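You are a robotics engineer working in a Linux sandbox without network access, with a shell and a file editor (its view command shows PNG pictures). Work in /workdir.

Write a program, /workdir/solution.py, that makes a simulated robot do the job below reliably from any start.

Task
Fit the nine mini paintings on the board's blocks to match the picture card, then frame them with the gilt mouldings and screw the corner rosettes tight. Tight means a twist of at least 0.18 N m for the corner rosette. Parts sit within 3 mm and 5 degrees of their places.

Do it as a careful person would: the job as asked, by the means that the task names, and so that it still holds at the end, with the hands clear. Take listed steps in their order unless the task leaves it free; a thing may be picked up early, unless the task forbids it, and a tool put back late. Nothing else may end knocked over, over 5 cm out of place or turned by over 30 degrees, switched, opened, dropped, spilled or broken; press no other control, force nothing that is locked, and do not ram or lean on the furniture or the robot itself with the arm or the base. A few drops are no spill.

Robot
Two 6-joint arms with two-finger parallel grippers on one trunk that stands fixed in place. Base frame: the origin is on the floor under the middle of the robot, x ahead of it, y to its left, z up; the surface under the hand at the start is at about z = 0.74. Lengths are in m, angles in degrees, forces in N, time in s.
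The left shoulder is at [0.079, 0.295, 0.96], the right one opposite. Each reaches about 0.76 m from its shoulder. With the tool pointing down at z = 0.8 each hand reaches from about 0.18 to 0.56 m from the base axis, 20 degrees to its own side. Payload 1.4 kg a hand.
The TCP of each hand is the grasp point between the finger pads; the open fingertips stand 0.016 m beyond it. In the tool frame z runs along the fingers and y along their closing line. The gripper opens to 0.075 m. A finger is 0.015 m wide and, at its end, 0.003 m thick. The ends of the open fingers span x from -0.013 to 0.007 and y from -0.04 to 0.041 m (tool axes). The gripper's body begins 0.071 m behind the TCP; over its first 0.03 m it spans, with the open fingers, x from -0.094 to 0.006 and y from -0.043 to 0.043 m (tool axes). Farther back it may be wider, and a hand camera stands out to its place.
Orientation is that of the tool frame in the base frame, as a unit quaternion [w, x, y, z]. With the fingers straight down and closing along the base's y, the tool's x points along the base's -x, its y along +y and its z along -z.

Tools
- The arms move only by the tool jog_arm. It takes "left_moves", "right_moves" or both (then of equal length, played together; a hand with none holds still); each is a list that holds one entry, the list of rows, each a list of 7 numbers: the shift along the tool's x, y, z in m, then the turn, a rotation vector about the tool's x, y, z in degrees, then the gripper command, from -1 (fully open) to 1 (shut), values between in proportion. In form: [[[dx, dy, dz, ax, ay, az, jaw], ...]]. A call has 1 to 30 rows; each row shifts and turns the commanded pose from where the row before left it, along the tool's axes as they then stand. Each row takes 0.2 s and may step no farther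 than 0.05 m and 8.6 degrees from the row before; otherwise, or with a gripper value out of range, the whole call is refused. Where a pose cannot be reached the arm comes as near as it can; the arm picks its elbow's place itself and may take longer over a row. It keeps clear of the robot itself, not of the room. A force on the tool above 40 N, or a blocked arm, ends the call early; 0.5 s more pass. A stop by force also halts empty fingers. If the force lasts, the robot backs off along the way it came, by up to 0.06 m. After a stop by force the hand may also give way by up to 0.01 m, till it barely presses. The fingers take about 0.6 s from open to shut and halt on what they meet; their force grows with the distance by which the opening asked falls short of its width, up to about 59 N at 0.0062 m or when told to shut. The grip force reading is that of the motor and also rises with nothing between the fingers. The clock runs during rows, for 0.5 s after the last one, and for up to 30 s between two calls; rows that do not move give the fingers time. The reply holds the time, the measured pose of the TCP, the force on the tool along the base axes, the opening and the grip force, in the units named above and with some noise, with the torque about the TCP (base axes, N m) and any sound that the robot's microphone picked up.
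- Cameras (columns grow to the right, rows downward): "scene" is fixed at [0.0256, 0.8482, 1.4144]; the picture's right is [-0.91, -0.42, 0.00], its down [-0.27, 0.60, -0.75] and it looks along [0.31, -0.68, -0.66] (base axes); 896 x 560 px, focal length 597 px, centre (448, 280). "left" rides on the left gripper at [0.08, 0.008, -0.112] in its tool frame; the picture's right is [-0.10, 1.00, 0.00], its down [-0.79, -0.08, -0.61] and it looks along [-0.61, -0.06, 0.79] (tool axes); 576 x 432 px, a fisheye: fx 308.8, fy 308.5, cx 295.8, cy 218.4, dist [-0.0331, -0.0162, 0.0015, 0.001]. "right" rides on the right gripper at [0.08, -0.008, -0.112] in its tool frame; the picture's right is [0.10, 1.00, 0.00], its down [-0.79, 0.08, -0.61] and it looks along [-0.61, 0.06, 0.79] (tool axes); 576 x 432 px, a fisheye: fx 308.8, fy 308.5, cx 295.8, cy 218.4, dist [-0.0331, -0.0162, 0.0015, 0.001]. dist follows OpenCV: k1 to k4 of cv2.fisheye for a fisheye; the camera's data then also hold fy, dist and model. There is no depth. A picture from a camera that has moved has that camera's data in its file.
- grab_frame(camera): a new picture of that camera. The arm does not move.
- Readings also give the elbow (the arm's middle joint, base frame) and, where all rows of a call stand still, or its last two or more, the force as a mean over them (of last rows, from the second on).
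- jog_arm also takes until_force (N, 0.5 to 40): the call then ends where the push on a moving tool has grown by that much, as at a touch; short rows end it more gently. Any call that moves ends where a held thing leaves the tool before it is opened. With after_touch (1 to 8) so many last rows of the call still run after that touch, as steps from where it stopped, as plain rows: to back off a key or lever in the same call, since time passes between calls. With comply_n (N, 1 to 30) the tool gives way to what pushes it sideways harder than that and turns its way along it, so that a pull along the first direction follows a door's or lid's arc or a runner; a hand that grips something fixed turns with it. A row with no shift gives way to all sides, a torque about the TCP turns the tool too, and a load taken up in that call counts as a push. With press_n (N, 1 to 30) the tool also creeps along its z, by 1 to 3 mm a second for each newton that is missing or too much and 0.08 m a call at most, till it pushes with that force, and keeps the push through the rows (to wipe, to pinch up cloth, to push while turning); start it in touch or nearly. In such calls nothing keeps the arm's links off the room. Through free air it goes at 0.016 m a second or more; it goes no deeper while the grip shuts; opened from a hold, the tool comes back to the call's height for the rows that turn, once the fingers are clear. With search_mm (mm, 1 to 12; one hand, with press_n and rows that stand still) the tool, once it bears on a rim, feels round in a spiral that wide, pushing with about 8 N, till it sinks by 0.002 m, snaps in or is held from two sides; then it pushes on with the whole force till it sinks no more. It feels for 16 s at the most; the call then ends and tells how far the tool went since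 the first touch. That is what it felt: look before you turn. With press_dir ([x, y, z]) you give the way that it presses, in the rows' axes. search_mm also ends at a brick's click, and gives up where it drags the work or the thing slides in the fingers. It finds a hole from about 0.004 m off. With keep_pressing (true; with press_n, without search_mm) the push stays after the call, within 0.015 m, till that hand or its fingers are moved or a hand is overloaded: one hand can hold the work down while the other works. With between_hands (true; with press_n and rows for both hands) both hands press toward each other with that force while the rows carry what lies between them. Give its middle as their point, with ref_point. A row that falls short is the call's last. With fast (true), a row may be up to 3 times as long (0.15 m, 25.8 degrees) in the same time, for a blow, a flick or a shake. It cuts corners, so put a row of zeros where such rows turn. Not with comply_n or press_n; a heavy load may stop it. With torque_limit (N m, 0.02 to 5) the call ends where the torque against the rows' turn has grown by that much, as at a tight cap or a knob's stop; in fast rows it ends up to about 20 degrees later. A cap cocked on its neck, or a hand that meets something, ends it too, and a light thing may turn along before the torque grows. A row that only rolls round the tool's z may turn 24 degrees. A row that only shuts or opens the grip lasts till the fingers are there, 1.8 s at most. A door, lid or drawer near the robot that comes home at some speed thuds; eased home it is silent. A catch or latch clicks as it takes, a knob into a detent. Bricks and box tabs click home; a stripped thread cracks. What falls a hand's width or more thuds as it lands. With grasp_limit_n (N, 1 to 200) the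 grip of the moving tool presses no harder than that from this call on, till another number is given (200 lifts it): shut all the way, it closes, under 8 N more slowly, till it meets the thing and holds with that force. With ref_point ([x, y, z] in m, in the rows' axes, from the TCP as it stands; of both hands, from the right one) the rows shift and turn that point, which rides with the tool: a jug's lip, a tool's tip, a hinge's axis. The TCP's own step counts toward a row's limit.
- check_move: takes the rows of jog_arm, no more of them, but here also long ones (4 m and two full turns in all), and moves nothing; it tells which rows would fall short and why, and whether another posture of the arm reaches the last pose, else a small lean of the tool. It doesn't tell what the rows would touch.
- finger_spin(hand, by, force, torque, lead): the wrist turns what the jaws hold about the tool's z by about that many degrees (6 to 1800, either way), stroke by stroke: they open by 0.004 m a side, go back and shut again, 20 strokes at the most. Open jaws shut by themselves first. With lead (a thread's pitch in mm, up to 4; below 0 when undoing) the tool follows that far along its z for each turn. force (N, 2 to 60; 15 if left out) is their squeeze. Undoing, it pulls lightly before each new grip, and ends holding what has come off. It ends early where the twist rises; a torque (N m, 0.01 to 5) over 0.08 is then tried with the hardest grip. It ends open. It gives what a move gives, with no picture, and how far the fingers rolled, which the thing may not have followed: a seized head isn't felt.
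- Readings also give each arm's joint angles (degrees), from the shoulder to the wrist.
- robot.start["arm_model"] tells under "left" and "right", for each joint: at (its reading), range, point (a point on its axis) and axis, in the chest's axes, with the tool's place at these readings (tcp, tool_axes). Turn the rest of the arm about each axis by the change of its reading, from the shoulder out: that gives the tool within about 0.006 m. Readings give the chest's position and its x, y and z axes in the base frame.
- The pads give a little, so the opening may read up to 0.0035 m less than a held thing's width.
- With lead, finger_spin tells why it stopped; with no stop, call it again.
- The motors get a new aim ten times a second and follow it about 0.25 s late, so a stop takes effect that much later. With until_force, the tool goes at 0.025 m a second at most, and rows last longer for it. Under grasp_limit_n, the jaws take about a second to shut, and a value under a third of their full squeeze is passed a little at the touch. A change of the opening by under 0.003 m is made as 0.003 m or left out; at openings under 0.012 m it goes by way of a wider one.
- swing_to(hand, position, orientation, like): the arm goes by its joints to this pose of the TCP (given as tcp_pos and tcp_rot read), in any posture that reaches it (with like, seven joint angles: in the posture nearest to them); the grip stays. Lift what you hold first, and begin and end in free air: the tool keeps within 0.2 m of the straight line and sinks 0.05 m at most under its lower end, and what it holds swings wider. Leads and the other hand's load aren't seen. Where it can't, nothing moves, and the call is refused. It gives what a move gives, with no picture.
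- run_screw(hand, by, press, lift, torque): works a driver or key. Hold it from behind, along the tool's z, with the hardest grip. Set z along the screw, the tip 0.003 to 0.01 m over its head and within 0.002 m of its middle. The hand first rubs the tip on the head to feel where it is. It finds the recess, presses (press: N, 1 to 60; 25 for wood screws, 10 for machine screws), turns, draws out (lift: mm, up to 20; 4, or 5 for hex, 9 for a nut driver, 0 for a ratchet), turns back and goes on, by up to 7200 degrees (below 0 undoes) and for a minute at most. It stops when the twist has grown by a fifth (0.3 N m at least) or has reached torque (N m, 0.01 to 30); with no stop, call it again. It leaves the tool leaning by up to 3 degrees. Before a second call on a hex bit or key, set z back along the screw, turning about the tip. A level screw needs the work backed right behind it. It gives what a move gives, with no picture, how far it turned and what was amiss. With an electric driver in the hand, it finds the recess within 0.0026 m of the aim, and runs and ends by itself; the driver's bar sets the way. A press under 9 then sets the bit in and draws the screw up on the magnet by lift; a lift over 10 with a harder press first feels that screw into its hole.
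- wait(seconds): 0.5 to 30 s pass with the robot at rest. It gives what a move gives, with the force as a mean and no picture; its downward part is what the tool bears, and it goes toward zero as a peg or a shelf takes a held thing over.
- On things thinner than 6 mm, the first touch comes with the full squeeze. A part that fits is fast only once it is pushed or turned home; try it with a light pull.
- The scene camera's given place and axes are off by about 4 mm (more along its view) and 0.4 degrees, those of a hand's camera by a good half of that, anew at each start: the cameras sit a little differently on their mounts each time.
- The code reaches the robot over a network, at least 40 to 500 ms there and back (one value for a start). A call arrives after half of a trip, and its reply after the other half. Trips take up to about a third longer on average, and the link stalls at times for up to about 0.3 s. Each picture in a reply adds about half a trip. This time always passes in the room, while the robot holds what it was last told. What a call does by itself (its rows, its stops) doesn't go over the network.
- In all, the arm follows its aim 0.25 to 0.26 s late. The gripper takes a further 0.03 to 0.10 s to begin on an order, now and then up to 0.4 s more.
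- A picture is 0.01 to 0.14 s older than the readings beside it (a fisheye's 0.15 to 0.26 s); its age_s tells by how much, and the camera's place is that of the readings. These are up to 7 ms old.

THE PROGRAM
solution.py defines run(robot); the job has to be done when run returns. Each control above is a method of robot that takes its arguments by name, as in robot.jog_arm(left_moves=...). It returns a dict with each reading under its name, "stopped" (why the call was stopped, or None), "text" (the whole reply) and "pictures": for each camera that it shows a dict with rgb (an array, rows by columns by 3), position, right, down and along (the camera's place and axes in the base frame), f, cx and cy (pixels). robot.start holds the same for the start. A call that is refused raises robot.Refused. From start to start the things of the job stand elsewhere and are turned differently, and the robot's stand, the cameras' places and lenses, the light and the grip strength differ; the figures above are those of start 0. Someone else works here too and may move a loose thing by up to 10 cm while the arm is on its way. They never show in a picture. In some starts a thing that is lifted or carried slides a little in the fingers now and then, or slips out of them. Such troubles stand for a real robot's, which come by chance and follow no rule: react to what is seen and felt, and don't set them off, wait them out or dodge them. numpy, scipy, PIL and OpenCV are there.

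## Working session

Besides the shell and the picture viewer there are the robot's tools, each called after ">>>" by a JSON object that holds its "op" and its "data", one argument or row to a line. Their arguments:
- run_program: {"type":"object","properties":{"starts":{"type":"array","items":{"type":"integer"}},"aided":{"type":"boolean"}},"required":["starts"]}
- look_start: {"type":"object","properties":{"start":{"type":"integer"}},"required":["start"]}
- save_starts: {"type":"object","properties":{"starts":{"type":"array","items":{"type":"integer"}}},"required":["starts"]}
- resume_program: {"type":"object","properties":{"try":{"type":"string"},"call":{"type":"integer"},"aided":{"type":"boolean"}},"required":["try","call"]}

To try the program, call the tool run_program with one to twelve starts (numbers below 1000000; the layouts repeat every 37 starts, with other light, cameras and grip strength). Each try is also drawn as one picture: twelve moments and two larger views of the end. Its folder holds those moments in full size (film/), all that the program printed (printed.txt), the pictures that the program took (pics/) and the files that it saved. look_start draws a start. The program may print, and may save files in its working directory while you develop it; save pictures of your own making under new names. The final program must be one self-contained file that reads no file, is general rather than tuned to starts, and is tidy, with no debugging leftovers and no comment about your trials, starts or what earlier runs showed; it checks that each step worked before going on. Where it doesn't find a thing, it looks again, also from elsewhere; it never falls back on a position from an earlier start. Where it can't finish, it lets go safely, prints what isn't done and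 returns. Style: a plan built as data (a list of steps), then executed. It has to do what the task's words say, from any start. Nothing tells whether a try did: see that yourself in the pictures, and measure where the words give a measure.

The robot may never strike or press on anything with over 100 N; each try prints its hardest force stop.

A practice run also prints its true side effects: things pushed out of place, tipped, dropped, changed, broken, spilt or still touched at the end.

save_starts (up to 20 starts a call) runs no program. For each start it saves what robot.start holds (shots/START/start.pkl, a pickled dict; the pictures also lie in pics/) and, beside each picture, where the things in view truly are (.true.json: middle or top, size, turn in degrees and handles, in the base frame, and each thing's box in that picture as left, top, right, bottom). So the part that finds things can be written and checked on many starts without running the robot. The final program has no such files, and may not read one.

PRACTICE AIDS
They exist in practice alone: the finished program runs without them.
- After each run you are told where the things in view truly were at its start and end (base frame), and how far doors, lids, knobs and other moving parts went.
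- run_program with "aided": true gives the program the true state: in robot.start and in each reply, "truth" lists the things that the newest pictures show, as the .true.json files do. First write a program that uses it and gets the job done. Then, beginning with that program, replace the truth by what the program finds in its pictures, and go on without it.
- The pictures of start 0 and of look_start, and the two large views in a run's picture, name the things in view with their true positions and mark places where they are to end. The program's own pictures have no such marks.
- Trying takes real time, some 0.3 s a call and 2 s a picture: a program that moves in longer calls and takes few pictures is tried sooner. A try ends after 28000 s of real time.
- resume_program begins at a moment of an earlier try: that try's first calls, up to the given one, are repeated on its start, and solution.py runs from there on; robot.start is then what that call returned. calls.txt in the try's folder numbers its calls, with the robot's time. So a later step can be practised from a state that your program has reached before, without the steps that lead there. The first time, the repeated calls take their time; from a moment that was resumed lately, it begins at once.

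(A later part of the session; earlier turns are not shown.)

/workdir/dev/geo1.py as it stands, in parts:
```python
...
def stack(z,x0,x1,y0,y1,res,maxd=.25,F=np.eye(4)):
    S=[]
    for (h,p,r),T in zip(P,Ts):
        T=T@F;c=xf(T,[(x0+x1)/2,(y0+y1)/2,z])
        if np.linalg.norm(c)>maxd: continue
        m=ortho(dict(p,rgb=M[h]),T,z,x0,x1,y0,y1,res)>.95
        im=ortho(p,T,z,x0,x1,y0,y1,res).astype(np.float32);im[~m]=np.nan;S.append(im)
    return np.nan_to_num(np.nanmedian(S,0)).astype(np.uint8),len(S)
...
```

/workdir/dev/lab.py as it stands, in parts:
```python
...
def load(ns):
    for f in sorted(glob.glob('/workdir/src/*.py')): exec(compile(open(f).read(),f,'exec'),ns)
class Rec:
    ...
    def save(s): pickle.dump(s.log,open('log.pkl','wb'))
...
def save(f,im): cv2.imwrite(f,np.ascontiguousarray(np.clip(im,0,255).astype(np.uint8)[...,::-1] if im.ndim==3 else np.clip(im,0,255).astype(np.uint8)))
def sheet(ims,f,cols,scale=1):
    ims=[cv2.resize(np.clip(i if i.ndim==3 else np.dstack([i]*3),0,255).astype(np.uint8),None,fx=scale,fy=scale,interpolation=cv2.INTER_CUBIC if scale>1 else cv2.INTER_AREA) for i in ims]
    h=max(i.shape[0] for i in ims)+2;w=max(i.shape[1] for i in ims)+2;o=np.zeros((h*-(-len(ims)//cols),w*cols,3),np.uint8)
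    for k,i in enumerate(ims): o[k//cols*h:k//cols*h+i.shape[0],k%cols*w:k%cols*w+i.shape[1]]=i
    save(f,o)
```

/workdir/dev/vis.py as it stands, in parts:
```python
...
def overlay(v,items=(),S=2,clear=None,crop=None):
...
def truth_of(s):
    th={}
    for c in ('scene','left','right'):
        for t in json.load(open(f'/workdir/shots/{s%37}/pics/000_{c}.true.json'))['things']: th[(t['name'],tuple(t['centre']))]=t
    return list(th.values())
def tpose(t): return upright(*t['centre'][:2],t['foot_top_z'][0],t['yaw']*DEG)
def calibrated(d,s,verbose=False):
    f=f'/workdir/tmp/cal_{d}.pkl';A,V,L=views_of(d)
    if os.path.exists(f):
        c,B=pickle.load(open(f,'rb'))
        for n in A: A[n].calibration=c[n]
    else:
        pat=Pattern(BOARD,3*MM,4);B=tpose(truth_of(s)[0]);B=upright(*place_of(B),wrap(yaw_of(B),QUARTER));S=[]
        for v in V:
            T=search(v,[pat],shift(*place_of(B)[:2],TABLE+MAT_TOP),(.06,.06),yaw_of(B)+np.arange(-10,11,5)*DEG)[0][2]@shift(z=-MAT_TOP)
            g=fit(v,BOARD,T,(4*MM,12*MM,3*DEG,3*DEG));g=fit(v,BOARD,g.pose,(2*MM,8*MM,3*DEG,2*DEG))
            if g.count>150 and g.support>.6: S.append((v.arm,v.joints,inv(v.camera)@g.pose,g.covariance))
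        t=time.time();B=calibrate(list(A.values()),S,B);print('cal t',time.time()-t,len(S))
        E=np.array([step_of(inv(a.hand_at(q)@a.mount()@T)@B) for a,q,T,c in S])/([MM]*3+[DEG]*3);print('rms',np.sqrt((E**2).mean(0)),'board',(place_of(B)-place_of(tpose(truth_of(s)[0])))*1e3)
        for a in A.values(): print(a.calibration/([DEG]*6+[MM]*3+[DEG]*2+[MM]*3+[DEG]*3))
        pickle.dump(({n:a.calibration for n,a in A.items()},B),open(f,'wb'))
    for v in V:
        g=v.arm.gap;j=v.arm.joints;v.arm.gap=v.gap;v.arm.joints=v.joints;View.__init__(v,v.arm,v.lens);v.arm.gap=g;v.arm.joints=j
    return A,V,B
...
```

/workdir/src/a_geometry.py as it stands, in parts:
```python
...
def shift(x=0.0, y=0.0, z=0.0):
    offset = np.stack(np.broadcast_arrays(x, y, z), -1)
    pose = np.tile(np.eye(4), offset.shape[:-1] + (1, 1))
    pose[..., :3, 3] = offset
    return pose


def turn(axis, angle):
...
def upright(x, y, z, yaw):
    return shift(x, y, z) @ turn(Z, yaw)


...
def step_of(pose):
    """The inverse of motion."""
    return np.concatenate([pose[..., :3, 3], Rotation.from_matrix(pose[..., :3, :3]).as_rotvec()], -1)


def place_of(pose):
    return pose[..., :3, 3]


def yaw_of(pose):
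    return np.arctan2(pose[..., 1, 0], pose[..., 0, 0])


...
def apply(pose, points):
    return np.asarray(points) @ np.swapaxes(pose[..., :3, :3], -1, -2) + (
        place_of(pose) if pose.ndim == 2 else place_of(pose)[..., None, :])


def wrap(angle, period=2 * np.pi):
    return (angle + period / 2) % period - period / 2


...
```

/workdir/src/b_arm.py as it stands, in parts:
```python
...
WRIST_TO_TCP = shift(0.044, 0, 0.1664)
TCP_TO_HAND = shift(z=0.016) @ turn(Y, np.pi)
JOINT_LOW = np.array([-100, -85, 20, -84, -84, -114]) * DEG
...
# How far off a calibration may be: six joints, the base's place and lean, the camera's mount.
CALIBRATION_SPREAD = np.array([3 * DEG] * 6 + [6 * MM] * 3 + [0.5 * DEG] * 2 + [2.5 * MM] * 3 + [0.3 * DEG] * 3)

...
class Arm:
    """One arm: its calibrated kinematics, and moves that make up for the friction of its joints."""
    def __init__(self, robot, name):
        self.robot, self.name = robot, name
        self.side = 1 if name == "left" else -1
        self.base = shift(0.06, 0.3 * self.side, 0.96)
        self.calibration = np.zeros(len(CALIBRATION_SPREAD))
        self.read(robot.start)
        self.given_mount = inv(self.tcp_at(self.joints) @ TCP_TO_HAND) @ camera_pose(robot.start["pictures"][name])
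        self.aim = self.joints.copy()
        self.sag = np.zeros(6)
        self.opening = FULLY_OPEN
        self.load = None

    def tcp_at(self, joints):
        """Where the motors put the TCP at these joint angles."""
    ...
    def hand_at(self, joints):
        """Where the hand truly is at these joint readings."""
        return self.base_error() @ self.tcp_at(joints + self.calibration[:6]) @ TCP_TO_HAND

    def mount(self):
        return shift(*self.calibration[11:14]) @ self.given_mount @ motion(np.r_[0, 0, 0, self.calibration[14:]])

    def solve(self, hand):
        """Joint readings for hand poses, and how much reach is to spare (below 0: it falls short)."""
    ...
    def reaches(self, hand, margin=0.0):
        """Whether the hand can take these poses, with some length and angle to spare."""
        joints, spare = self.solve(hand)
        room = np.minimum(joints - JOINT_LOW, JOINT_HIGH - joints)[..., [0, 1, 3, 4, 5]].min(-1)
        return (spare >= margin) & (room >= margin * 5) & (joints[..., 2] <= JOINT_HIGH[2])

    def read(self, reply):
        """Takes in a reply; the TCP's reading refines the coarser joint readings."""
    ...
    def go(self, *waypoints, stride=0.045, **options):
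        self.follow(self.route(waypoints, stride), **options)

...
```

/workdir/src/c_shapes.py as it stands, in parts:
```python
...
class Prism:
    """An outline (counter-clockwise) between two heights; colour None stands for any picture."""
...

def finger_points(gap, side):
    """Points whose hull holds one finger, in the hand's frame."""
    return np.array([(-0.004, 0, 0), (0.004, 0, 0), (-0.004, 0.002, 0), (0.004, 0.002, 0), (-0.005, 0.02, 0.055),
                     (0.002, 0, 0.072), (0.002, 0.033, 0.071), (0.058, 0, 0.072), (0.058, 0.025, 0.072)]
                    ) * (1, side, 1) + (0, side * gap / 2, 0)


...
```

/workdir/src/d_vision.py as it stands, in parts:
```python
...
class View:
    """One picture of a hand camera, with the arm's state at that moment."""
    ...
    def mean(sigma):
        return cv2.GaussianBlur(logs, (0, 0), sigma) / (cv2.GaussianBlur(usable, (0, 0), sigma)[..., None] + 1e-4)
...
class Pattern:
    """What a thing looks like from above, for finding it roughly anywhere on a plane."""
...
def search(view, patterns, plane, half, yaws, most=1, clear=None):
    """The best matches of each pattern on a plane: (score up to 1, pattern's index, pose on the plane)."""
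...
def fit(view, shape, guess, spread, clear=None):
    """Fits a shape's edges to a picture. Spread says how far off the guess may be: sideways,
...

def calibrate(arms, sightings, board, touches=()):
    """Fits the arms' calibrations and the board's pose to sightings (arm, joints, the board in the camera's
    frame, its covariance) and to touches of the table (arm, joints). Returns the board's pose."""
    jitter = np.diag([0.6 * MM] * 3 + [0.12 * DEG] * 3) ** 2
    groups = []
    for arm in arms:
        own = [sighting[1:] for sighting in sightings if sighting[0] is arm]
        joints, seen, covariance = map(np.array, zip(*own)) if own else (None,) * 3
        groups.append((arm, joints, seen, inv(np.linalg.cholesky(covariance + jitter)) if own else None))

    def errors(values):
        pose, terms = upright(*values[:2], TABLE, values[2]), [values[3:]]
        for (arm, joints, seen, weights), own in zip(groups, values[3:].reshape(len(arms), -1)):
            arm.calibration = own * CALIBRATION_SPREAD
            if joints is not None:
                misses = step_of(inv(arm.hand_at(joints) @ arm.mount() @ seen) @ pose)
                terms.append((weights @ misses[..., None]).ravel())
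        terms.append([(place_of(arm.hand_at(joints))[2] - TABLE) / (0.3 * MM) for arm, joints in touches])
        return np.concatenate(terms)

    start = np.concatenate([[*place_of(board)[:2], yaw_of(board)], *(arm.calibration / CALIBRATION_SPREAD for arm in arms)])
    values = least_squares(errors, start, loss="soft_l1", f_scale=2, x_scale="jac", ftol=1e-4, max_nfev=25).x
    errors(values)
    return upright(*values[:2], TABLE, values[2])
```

View /workdir/tmp/m.png

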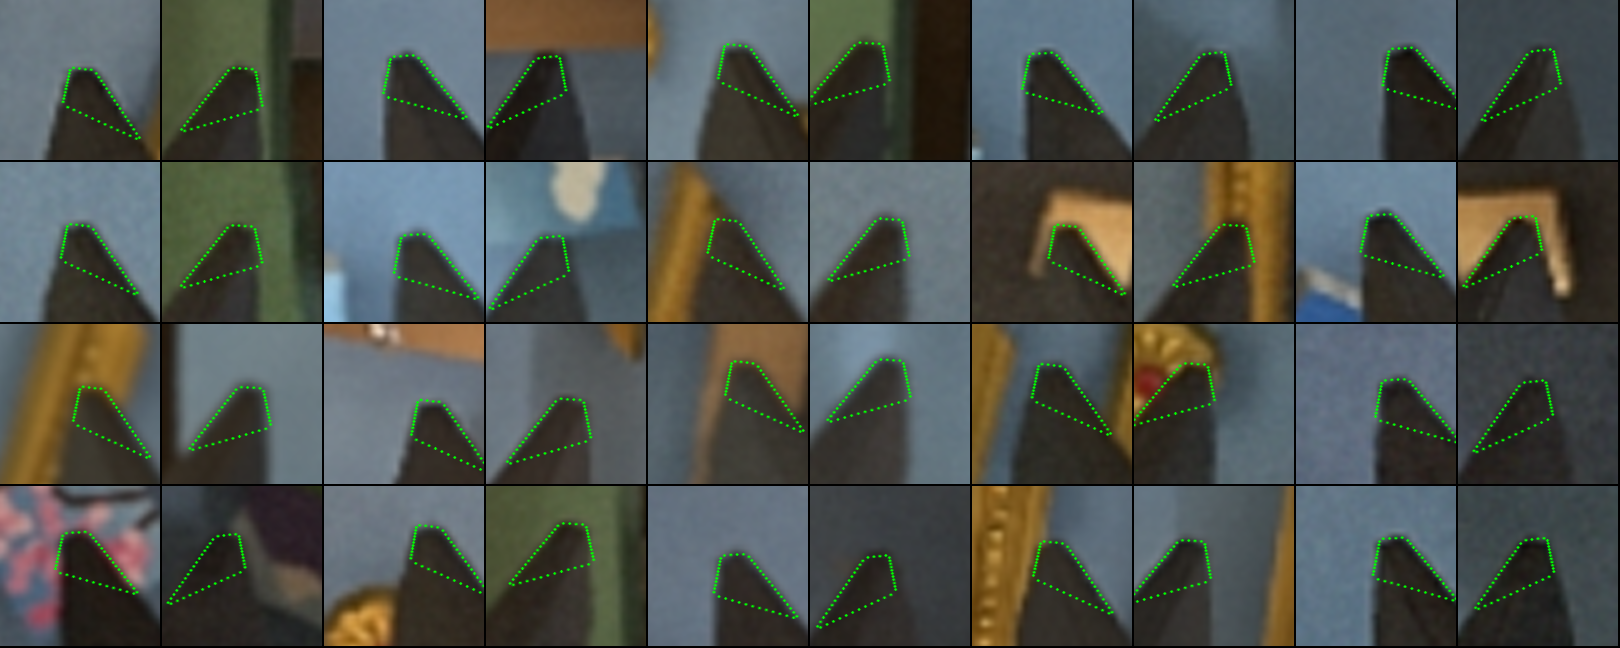

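```bash
cd /workdir
python3 - <<'E'
f='src/b_arm.py';s=open(f).read()
s=s.replace("TCP_TO_HAND = shift(z=0.016)","TCP_TO_HAND = shift(0.0025, 0, 0.016)")
s=s.replace("[2.5 * MM] * 3","[1.5 * MM] * 3")
s=s.replace("        self.load = None\n","        self.load = None\n        self.fingertips = None\n")
open(f,'w').write(s)
f='src/c_shapes.py';s=open(f).read()
a=s.index('def finger_points')
s=s[:a].rstrip()+'''
FINGERTIP = np.array([(0, 38.0), (7, 35.7), (12, 42.7), (0, 40.5)]) * MM
FINGERTIPS = [Prism(outline, 0, 0, (45, 42, 40), (140, 140, 140), 0.7 * MM) for outline in (FINGERTIP, FINGERTIP[::-1] * (1, -1))]
FINGERTIP_PLANE = shift(-0.0035) @ turn(Y, -QUARTER)


def finger_points(gap, side):
    """Points whose hull holds one finger, in the hand's frame."""
    return np.array([(-0.0035, 0, 0), (0.0035, 0, 0), (-0.0035, 0.003, 0), (0.0035, 0.003, 0), (-0.003, 0.02, 0.055),
                     (0.004, 0, 0.072), (0.004, 0.033, 0.071), (0.06, 0, 0.072), (0.06, 0.025, 0.072)]
                    ) * (1, side, 1) + (0, side * gap / 2, 0)


def palm_points(gap):
    half = max(0.045, gap / 2 + 0.022)
    return np.array(list(product((0.004, 0.096), (-half, half), (0.072, 0.125))))
'''
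open(f,'w').write(s)
f='src/d_vision.py';s=open(f).read()
a=s.index('def calibrate(')
s=s[:a]+'''def find_fingertips(views):
    """Where the open hand lies in its camera's frame, from the brightest pixels of several pictures."""
    view = View(views[0].arm, dict(views[0].lens, rgb=np.max([view.lens["rgb"] for view in views], 0)))
    found = fit(view, FINGERTIPS, view.hand @ FINGERTIP_PLANE, (2.5 * MM, 1.2 * MM, 0.1 * DEG, 0.1 * DEG), 1 + 0 * view.clear)
    return place_of(inv(view.camera) @ found.pose @ inv(FINGERTIP_PLANE)) if found.support > 0.55 else None


def calibrate(arm, sightings, board, free):
    """Fits an arm's calibration to sightings (joints, the board in the camera's frame, its covariance).
    Returns the board's pose, which may slide and turn on the table if it is free."""
    joints, seen, covariance = map(np.array, zip(*sightings))
    weights = inv(np.linalg.cholesky(covariance + np.diag([0.7 * MM] * 3 + [0.15 * DEG] * 3) ** 2))

    def pose_of(values):
        return board @ upright(values[0], values[1], 0, values[2])

    def errors(values):
        arm.calibration = values[3:] * CALIBRATION_SPREAD
        misses = step_of(inv(arm.hand_at(joints) @ arm.mount() @ seen) @ pose_of(values))
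        return np.concatenate([values[:3] / (0.1 if free else 0.002), values[3:], (weights @ misses[..., None]).ravel(),
                               [] if arm.fingertips is None else apply(arm.mount(), arm.fingertips) / (0.1 * MM)])

    start = np.r_[0, 0, 0, arm.calibration / CALIBRATION_SPREAD]
    values = least_squares(errors, start, loss="soft_l1", f_scale=2, x_scale="jac", ftol=1e-4, max_nfev=30).x
    errors(values)
    return pose_of(values)
'''
open(f,'w').write(s)
E
cat > solution.py <<'E'
import sys; sys.path.insert(0,'/workdir/dev')
from lab import *
load(globals())
def H(x,y,z,h,t): return upright(x,y,z,h*DEG)@turn(Y,-t*DEG)
def spread_views(a,B,n):
    c=np.array(list(product(range(-180,180,15),(-10,5,20,35),(.07,.12,.2))));P=upright(*place_of(B),c[:,0]*DEG)@turn(Y,-c[:,1]*DEG)@shift(.02,0,c[:,2]+.02)
    P=P[a.reaches(P,.01)&(place_of(P@a.mount())[:,0]>.17)&(place_of(P)[:,0]<.52)];q=a.solve(P)[0]*[1,1,.6,1,2,.5];k=[int(np.argmax(q[:,5]))]
    while len(k)<n: k.append(int(norm(q[:,None]-q[k],axis=2).min(1).argmax()))
    return P[sorted(k,key=lambda i:q[i,5])]
def run(robot):
    R=Rec(robot);t0=time.time()
    try:
        arms=[Arm(R,'left'),Arm(R,'right')];t=[t for t in R.start['truth'] if 'board' in t['name']][0];B=shift(*t['centre'][:2],TABLE)
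        park=lambda a:H(.2,.47*a.side,.98,45*a.side,0)
        for a in arms: a.go(park(a))
        for a in arms:
            for x,y,z,h,t in [(.42,.50,.98,90,0),(.44,.32,.98,90,0),(.42,.40,.98,0,25),(.30,.40,.98,0,0),(.44,.28,.98,-90,0),(.40,.10,.98,0,20),(.36,.10,1.0,0,45),(.48,.12,.98,0,45)]:
                a.go(H(x,y*a.side,z,h*a.side,t),rest=3);R.grab_frame(camera=a.name)
            for G in spread_views(a,B,7): a.go(G,rest=3);R.grab_frame(camera=a.name)
            ts=[t for t in R.start['truth'] if ('paint' in t['name'])==(a.side>0) and 'board' not in t['name']]
            for t in ts:
                c=np.array(list(product(range(0,360,90),(-10,0,10,20,30,40))));P=upright(*t['centre'][:2],TABLE+.07,(t['yaw']+c[:,0])*DEG)@turn(Y,-c[:,1]*DEG)
                ok=a.reaches(P,.005)&(place_of(P@a.mount())[:,0]>.16)
                if ok.any(): a.go(shift(z=.03)@a.hand,P[np.argmin(abs(c[:,1]-10)+1e3*~ok+abs(a.solve(P)[0][:,5]))],rest=3);R.grab_frame(camera=a.name)
            a.go(shift(z=.1)@a.hand,park(a))
    finally:
        R.save();print('real',time.time()-t0,'sim',R.last['clock'])
E
```

```text
(no output)
```

>>> {"op": "run_program", "data": {
  "starts": [22,32,23,12],
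  "aided": true
}}

```text
start 22: the program ran to its end; ended at 125 s after 94 calls; force stops 0; side effects: none; picture: runs/015_start22/film.png
truly, at the start (base frame, m): mounting board middle [0.43, 0.09, 0.757], turned -90.0 degrees; mini painting middle [0.619, 0.227, 0.746], turned -66.0 degrees; mini painting middle [0.41, 0.275, 0.746], turned 88.0 degrees; mini painting middle [0.28, 0.368, 0.746], turned 3.0 degrees; mini painting middle [0.423, 0.57, 0.746], turned -148.0 degrees; mini painting middle [0.423, 0.451, 0.746], turned -44.0 degrees; mini painting middle [0.397, 0.353, 0.746], turned 4.0 degrees; mini painting middle [0.599, 0.552, 0.746], turned 165.0 degrees; mini painting middle [0.641, 0.112, 0.746], turned 38.0 degrees; mini painting middle [0.587, 0.429, 0.746], turned -105.0 degrees; gilt moulding middle [0.505, -0.084, 0.747], turned 177.0 degrees; gilt moulding middle [0.361, -0.146, 0.747], turned -179.0 degrees; gilt moulding middle [0.484, -0.209, 0.747], turned 176.0 degrees; gilt moulding middle [0.43, -0.258, 0.747], turned 0.0 degrees; corner rosette middle [0.472, -0.325, 0.746], turned 152.0 degrees; corner rosette middle [0.523, -0.459, 0.746], turned -33.0 degrees
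truly, at the end (base frame, m): mounting board middle [0.43, 0.09, 0.757], turned -90.0 degrees; mini painting middle [0.619, 0.227, 0.746], turned -66.0 degrees; mini painting middle [0.41, 0.275, 0.746], turned 88.0 degrees; mini painting middle [0.28, 0.368, 0.746], turned 3.0 degrees; mini painting middle [0.423, 0.57, 0.746], turned -148.0 degrees; mini painting middle [0.423, 0.451, 0.746], turned -44.0 degrees; mini painting middle [0.397, 0.353, 0.746], turned 4.0 degrees; mini painting middle [0.599, 0.552, 0.746], turned 165.0 degrees; mini painting middle [0.641, 0.112, 0.746], turned 38.0 degrees; mini painting middle [0.587, 0.429, 0.746], turned -105.0 degrees; gilt moulding middle [0.505, -0.084, 0.747], turned 177.0 degrees; gilt moulding middle [0.361, -0.146, 0.747], turned -179.0 degrees; gilt moulding middle [0.484, -0.209, 0.747], turned 176.0 degrees; gilt moulding middle [0.43, -0.258, 0.747], turned 0.0 degrees; corner rosette middle [0.472, -0.325, 0.746], turned 152.0 degrees; corner rosette middle [0.523, -0.459, 0.746], turned -33.0 degrees
real 141.69597935676575 sim 124.5

start 32: the program ran to its end; ended at 114 s after 92 calls; force stops 0; side effects: none; picture: runs/015_start32/film.png
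truly, at the start (base frame, m): mounting board middle [0.549, -0.022, 0.757], turned -92.0 degrees; mini painting middle [0.577, 0.174, 0.746], turned 24.0 degrees; mini painting middle [0.341, 0.223, 0.746], turned -145.0 degrees; mini painting middle [0.434, 0.172, 0.746], turned 178.0 degrees; mini painting middle [0.555, 0.269, 0.746], turned -84.0 degrees; mini painting middle [0.388, 0.395, 0.746], turned -122.0 degrees; mini painting middle [0.66, 0.153, 0.746], turned 86.0 degrees; mini painting middle [0.595, 0.482, 0.746], turned 3.0 degrees; mini painting middle [0.495, 0.37, 0.746], turned 146.0 degrees; mini painting middle [0.728, 0.287, 0.746], turned -81.0 degrees; gilt moulding middle [0.476, -0.196, 0.747], turned -1.0 degrees; gilt moulding middle [0.426, -0.255, 0.747], turned 177.0 degrees; gilt moulding middle [0.478, -0.308, 0.747], turned -180.0 degrees; gilt moulding middle [0.46, -0.384, 0.747], turned -1.0 degrees; corner rosette middle [0.439, -0.508, 0.746], turned -69.0 degrees; corner rosette middle [0.339, -0.464, 0.746], turned 161.0 degrees
truly, at the end (base frame, m): mounting board middle [0.549, -0.022, 0.757], turned -92.0 degrees; mini painting middle [0.577, 0.174, 0.746], turned 24.0 degrees; mini painting middle [0.341, 0.223, 0.746], turned -145.0 degrees; mini painting middle [0.434, 0.172, 0.746], turned 178.0 degrees; mini painting middle [0.555, 0.269, 0.746], turned -84.0 degrees; mini painting middle [0.388, 0.395, 0.746], turned -122.0 degrees; mini painting middle [0.66, 0.153, 0.746], turned 86.0 degrees; mini painting middle [0.595, 0.482, 0.746], turned 3.0 degrees; mini painting middle [0.495, 0.37, 0.746], turned 146.0 degrees; mini painting middle [0.728, 0.287, 0.746], turned -81.0 degrees; gilt moulding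 middle [0.476, -0.196, 0.747], turned -1.0 degrees; gilt moulding middle [0.426, -0.255, 0.747], turned 177.0 degrees; gilt moulding middle [0.478, -0.308, 0.747], turned -180.0 degrees; gilt moulding middle [0.46, -0.384, 0.747], turned -1.0 degrees; corner rosette middle [0.439, -0.508, 0.746], turned -69.0 degrees; corner rosette middle [0.339, -0.464, 0.746], turned 161.0 degrees
real 134.2797727584839 sim 114.3

start 23: the program ran to its end; ended at 112 s after 94 calls; force stops 0; side effects: none; picture: runs/015_start23/film.png
truly, at the start (base frame, m): mounting board middle [0.478, -0.021, 0.757], turned -23.0 degrees; mini painting middle [0.44, 0.212, 0.746], turned 128.0 degrees; mini painting middle [0.291, 0.275, 0.746], turned 25.0 degrees; mini painting middle [0.531, 0.462, 0.746], turned 110.0 degrees; mini painting middle [0.301, 0.353, 0.746], turned 80.0 degrees; mini painting middle [0.272, 0.437, 0.746], turned 133.0 degrees; mini painting middle [0.372, 0.339, 0.746], turned 90.0 degrees; mini painting middle [0.469, 0.324, 0.746], turned -57.0 degrees; mini painting middle [0.604, 0.275, 0.746], turned 28.0 degrees; mini painting middle [0.444, 0.501, 0.746], turned 5.0 degrees; gilt moulding middle [0.66, -0.373, 0.747], turned 106.0 degrees; gilt moulding middle [0.45, -0.234, 0.747], turned 172.0 degrees; gilt moulding middle [0.404, -0.31, 0.747], turned -177.0 degrees; gilt moulding middle [0.456, -0.369, 0.747], turned 0.0 degrees; corner rosette middle [0.417, -0.524, 0.746], turned -12.0 degrees; corner rosette middle [0.357, -0.554, 0.746], turned -91.0 degrees
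truly, at the end (base frame, m): mounting board middle [0.478, -0.021, 0.757], turned -23.0 degrees; mini painting middle [0.44, 0.212, 0.746], turned 128.0 degrees; mini painting middle [0.291, 0.275, 0.746], turned 25.0 degrees; mini painting middle [0.531, 0.462, 0.746], turned 110.0 degrees; mini painting middle [0.301, 0.353, 0.746], turned 80.0 degrees; mini painting middle [0.272, 0.437, 0.746], turned 133.0 degrees; mini painting middle [0.372, 0.339, 0.746], turned 90.0 degrees; mini painting middle [0.469, 0.324, 0.746], turned -57.0 degrees; mini painting middle [0.604, 0.275, 0.746], turned 28.0 degrees; mini painting middle [0.444, 0.501, 0.746], turned 5.0 degrees; gilt moulding middle [0.711, -0.424, 0.747], turned 107.0 degrees; gilt moulding middle [0.45, -0.234, 0.747], turned 172.0 degrees; gilt moulding middle [0.404, -0.31, 0.747], turned -177.0 degrees; gilt moulding middle [0.456, -0.369, 0.747], turned 0.0 degrees; corner rosette middle [0.417, -0.524, 0.746], turned -12.0 degrees; corner rosette middle [0.357, -0.554, 0.746], turned -91.0 degrees
real 130.33072996139526 sim 111.7

start 12: the program ran to its end; ended at 128 s after 90 calls; force stops 0; side effects: none; picture: runs/015_start12/film.png
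truly, at the start (base frame, m): mounting board middle [0.451, -0.028, 0.757], turned -92.0 degrees; mini painting middle [0.546, 0.158, 0.746], turned 93.0 degrees; mini painting middle [0.665, 0.203, 0.746], turned -158.0 degrees; mini painting middle [0.656, 0.048, 0.746], turned 124.0 degrees; mini painting middle [0.609, 0.29, 0.746], turned -121.0 degrees; mini painting middle [0.369, 0.402, 0.746], turned 50.0 degrees; mini painting middle [0.44, 0.169, 0.746], turned 1.0 degrees; mini painting middle [0.33, 0.218, 0.746], turned -43.0 degrees; mini painting middle [0.457, 0.405, 0.746], turned -89.0 degrees; mini painting middle [0.472, 0.293, 0.746], turned 12.0 degrees; gilt moulding middle [0.467, -0.264, 0.747], turned -7.0 degrees; gilt moulding middle [0.662, -0.258, 0.747], turned 90.0 degrees; gilt moulding middle [0.475, -0.35, 0.747], turned 173.0 degrees; gilt moulding middle [0.675, -0.529, 0.747], turned 86.0 degrees; corner rosette middle [0.375, -0.425, 0.746], turned -20.0 degrees; corner rosette middle [0.31, -0.342, 0.746], turned -157.0 degrees
truly, at the end (base frame, m): mounting board middle [0.451, -0.028, 0.757], turned -92.0 degrees; mini painting middle [0.546, 0.158, 0.746], turned 93.0 degrees; mini painting middle [0.665, 0.203, 0.746], turned -158.0 degrees; mini painting middle [0.656, 0.048, 0.746], turned 124.0 degrees; mini painting middle [0.609, 0.29, 0.746], turned -121.0 degrees; mini painting middle [0.369, 0.402, 0.746], turned 50.0 degrees; mini painting middle [0.44, 0.169, 0.746], turned 1.0 degrees; mini painting middle [0.33, 0.218, 0.746], turned -43.0 degrees; mini painting middle [0.457, 0.405, 0.746], turned -89.0 degrees; mini painting middle [0.472, 0.293, 0.746], turned 12.0 degrees; gilt moulding middle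 [0.467, -0.264, 0.747], turned -7.0 degrees; gilt moulding middle [0.662, -0.258, 0.747], turned 90.0 degrees; gilt moulding middle [0.475, -0.35, 0.747], turned 173.0 degrees; gilt moulding middle [0.675, -0.529, 0.747], turned 86.0 degrees; corner rosette middle [0.375, -0.425, 0.746], turned -20.0 degrees; corner rosette middle [0.31, -0.342, 0.746], turned -157.0 degrees
real 142.48670101165771 sim 127.8
```

```bash
cd /workdir
python3 - <<'E'
f='dev/vis.py';s=open(f).read()
a=s.index('        pat=Pattern(BOARD');b=s.index("        pickle.dump(({n:a.cal")
s=s[:a]+'''        pat=Pattern(BOARD,3*MM,4);B=tpose(truth_of(s)[0]);B=upright(*place_of(B),wrap(yaw_of(B),QUARTER))
        for k,a in enumerate(A.values()):
            vs=[v for v in V if v.arm is a];a.fingertips=find_fingertips([v for v in vs[:8]]);S=[]
            for v in vs:
                T=search(v,[pat],shift(*place_of(B)[:2],TABLE+MAT_TOP),(.06,.06),yaw_of(B)+np.arange(-10,11,5)*DEG)[0][2]@shift(z=-MAT_TOP)
                g=fit(v,BOARD,T,(4*MM,12*MM,3*DEG,3*DEG));g=fit(v,BOARD,g.pose,(2*MM,8*MM,3*DEG,2*DEG))
                if g.count>150 and g.support>.7: S.append((v.joints,inv(v.camera)@g.pose,g.covariance))
            B2=calibrate(a,S,B,False)
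            E=np.array([step_of(inv(a.hand_at(q)@a.mount()@T)@B2) for q,T,c in S])/([MM]*3+[DEG]*3);print(len(S),a.fingertips is not None,'rms',np.sqrt((E**2).mean(0)),'board',(place_of(B2)-place_of(B))*1e3)
            print('   ',a.calibration/([DEG]*6+[MM]*3+[DEG]*2+[MM]*3+[DEG]*3))
'''+s[b:]
s+='''
RUNS=(('015_start22',22),('015_start32',32),('015_start23',23),('015_start12',12))
'''
open(f,'w').write(s)
E
rm -f tmp/cal_*; cat > dev/t8.py <<'E'
from vis import *
ims=[]
for d,s in RUNS:
    A,V,B=calibrated(d,s);ims+=[overlay(V[6],S=1),overlay(V[7],S=1),overlay([v for v in V if v.arm.name=='right'][7],S=1)]
sheet(ims,'tmp/m.png',3,.9)
E
python3 dev/t8.py | sed 's/  */ /g'
```

```text
12 True rms [0.97 0.95 0.68 0.11 0.11 0.11] board [-0.51 -0.52 0. ]
 [ 1.37 0.23 0.77 0.6 4.56 -0.96 4.87 5. 0.63 0.24 -0.65 1.29 -0.93 2.48 -0.13 0.22 -0.08]
8 True rms [0.99 1.68 1.37 0.28 0.14 0.14] board [-1.1 0.16 0. ]
 [ 0.77 0.25 0.38 3.82 1.25 0.79 15.93 -1.47 -1.2 -0.25 -0.49 -0.53 3.57 -0.71 0. -0.07 0. ]
16 True rms [1.13 0.98 0.97 0.1 0.13 0.12] board [ 0.5 -0.57 0. ]
 [ 0.34 1.26 -0.64 -0.58 2.41 -2.16 -4.77 5.63 0.73 0.52 -1.02 0.43 -0.24 -2.23 -0.01 0.28 0. ]
17 True rms [1.01 1.35 1.1 0.1 0.11 0.09] board [-0.18 0.18 0. ]
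 [-0.17 0.12 0.35 0.38 -0.38 2.97 1.59 -1.66 1.37 -0.33 -0.28 0.32 2.63 0.95 -0. 0.04 -0.09]
11 True rms [3.1 1.73 2.49 0.23 0.36 0.11] board [-0.81 0.32 0. ]
 [ 0.4 0.65 1.17 2.14 -0.49 -0.8 8.78 -2.89 4.11 0.35 -0.63 -2.57 0.51 1.73 0.15 0.08 -0.4 ]
16 True rms [0.95 0.95 0.86 0.12 0.09 0.09] board [-1. 0.55 0. ]
 [-0.2 0.8 0. 2.76 -2.47 -0.68 12.54 -5.24 -0.79 -0.5 -0.75 1.94 1.45 0.36 0.17 0.08 0.02]
15 True rms [1.13 0.88 0.76 0.12 0.12 0.13] board [0.02 0.2 0. ]
 [-0.63 0.49 0.03 0.04 -2.05 1.68 -0.15 -1.84 2. 0.19 -0.43 -1.75 -0.76 2.42 0.37 0.09 0.05]
14 True rms [0.76 1.24 0.79 0.12 0.11 0.1 ] board [0.17 0.05 0. ]
 [ 0.5 0.73 0.2 -0.54 1.78 4.27 -1.59 -0.44 1.66 -0.19 -0.9 -2.39 -1.08 3.06 -0.04 -0.13 -0.03]
```

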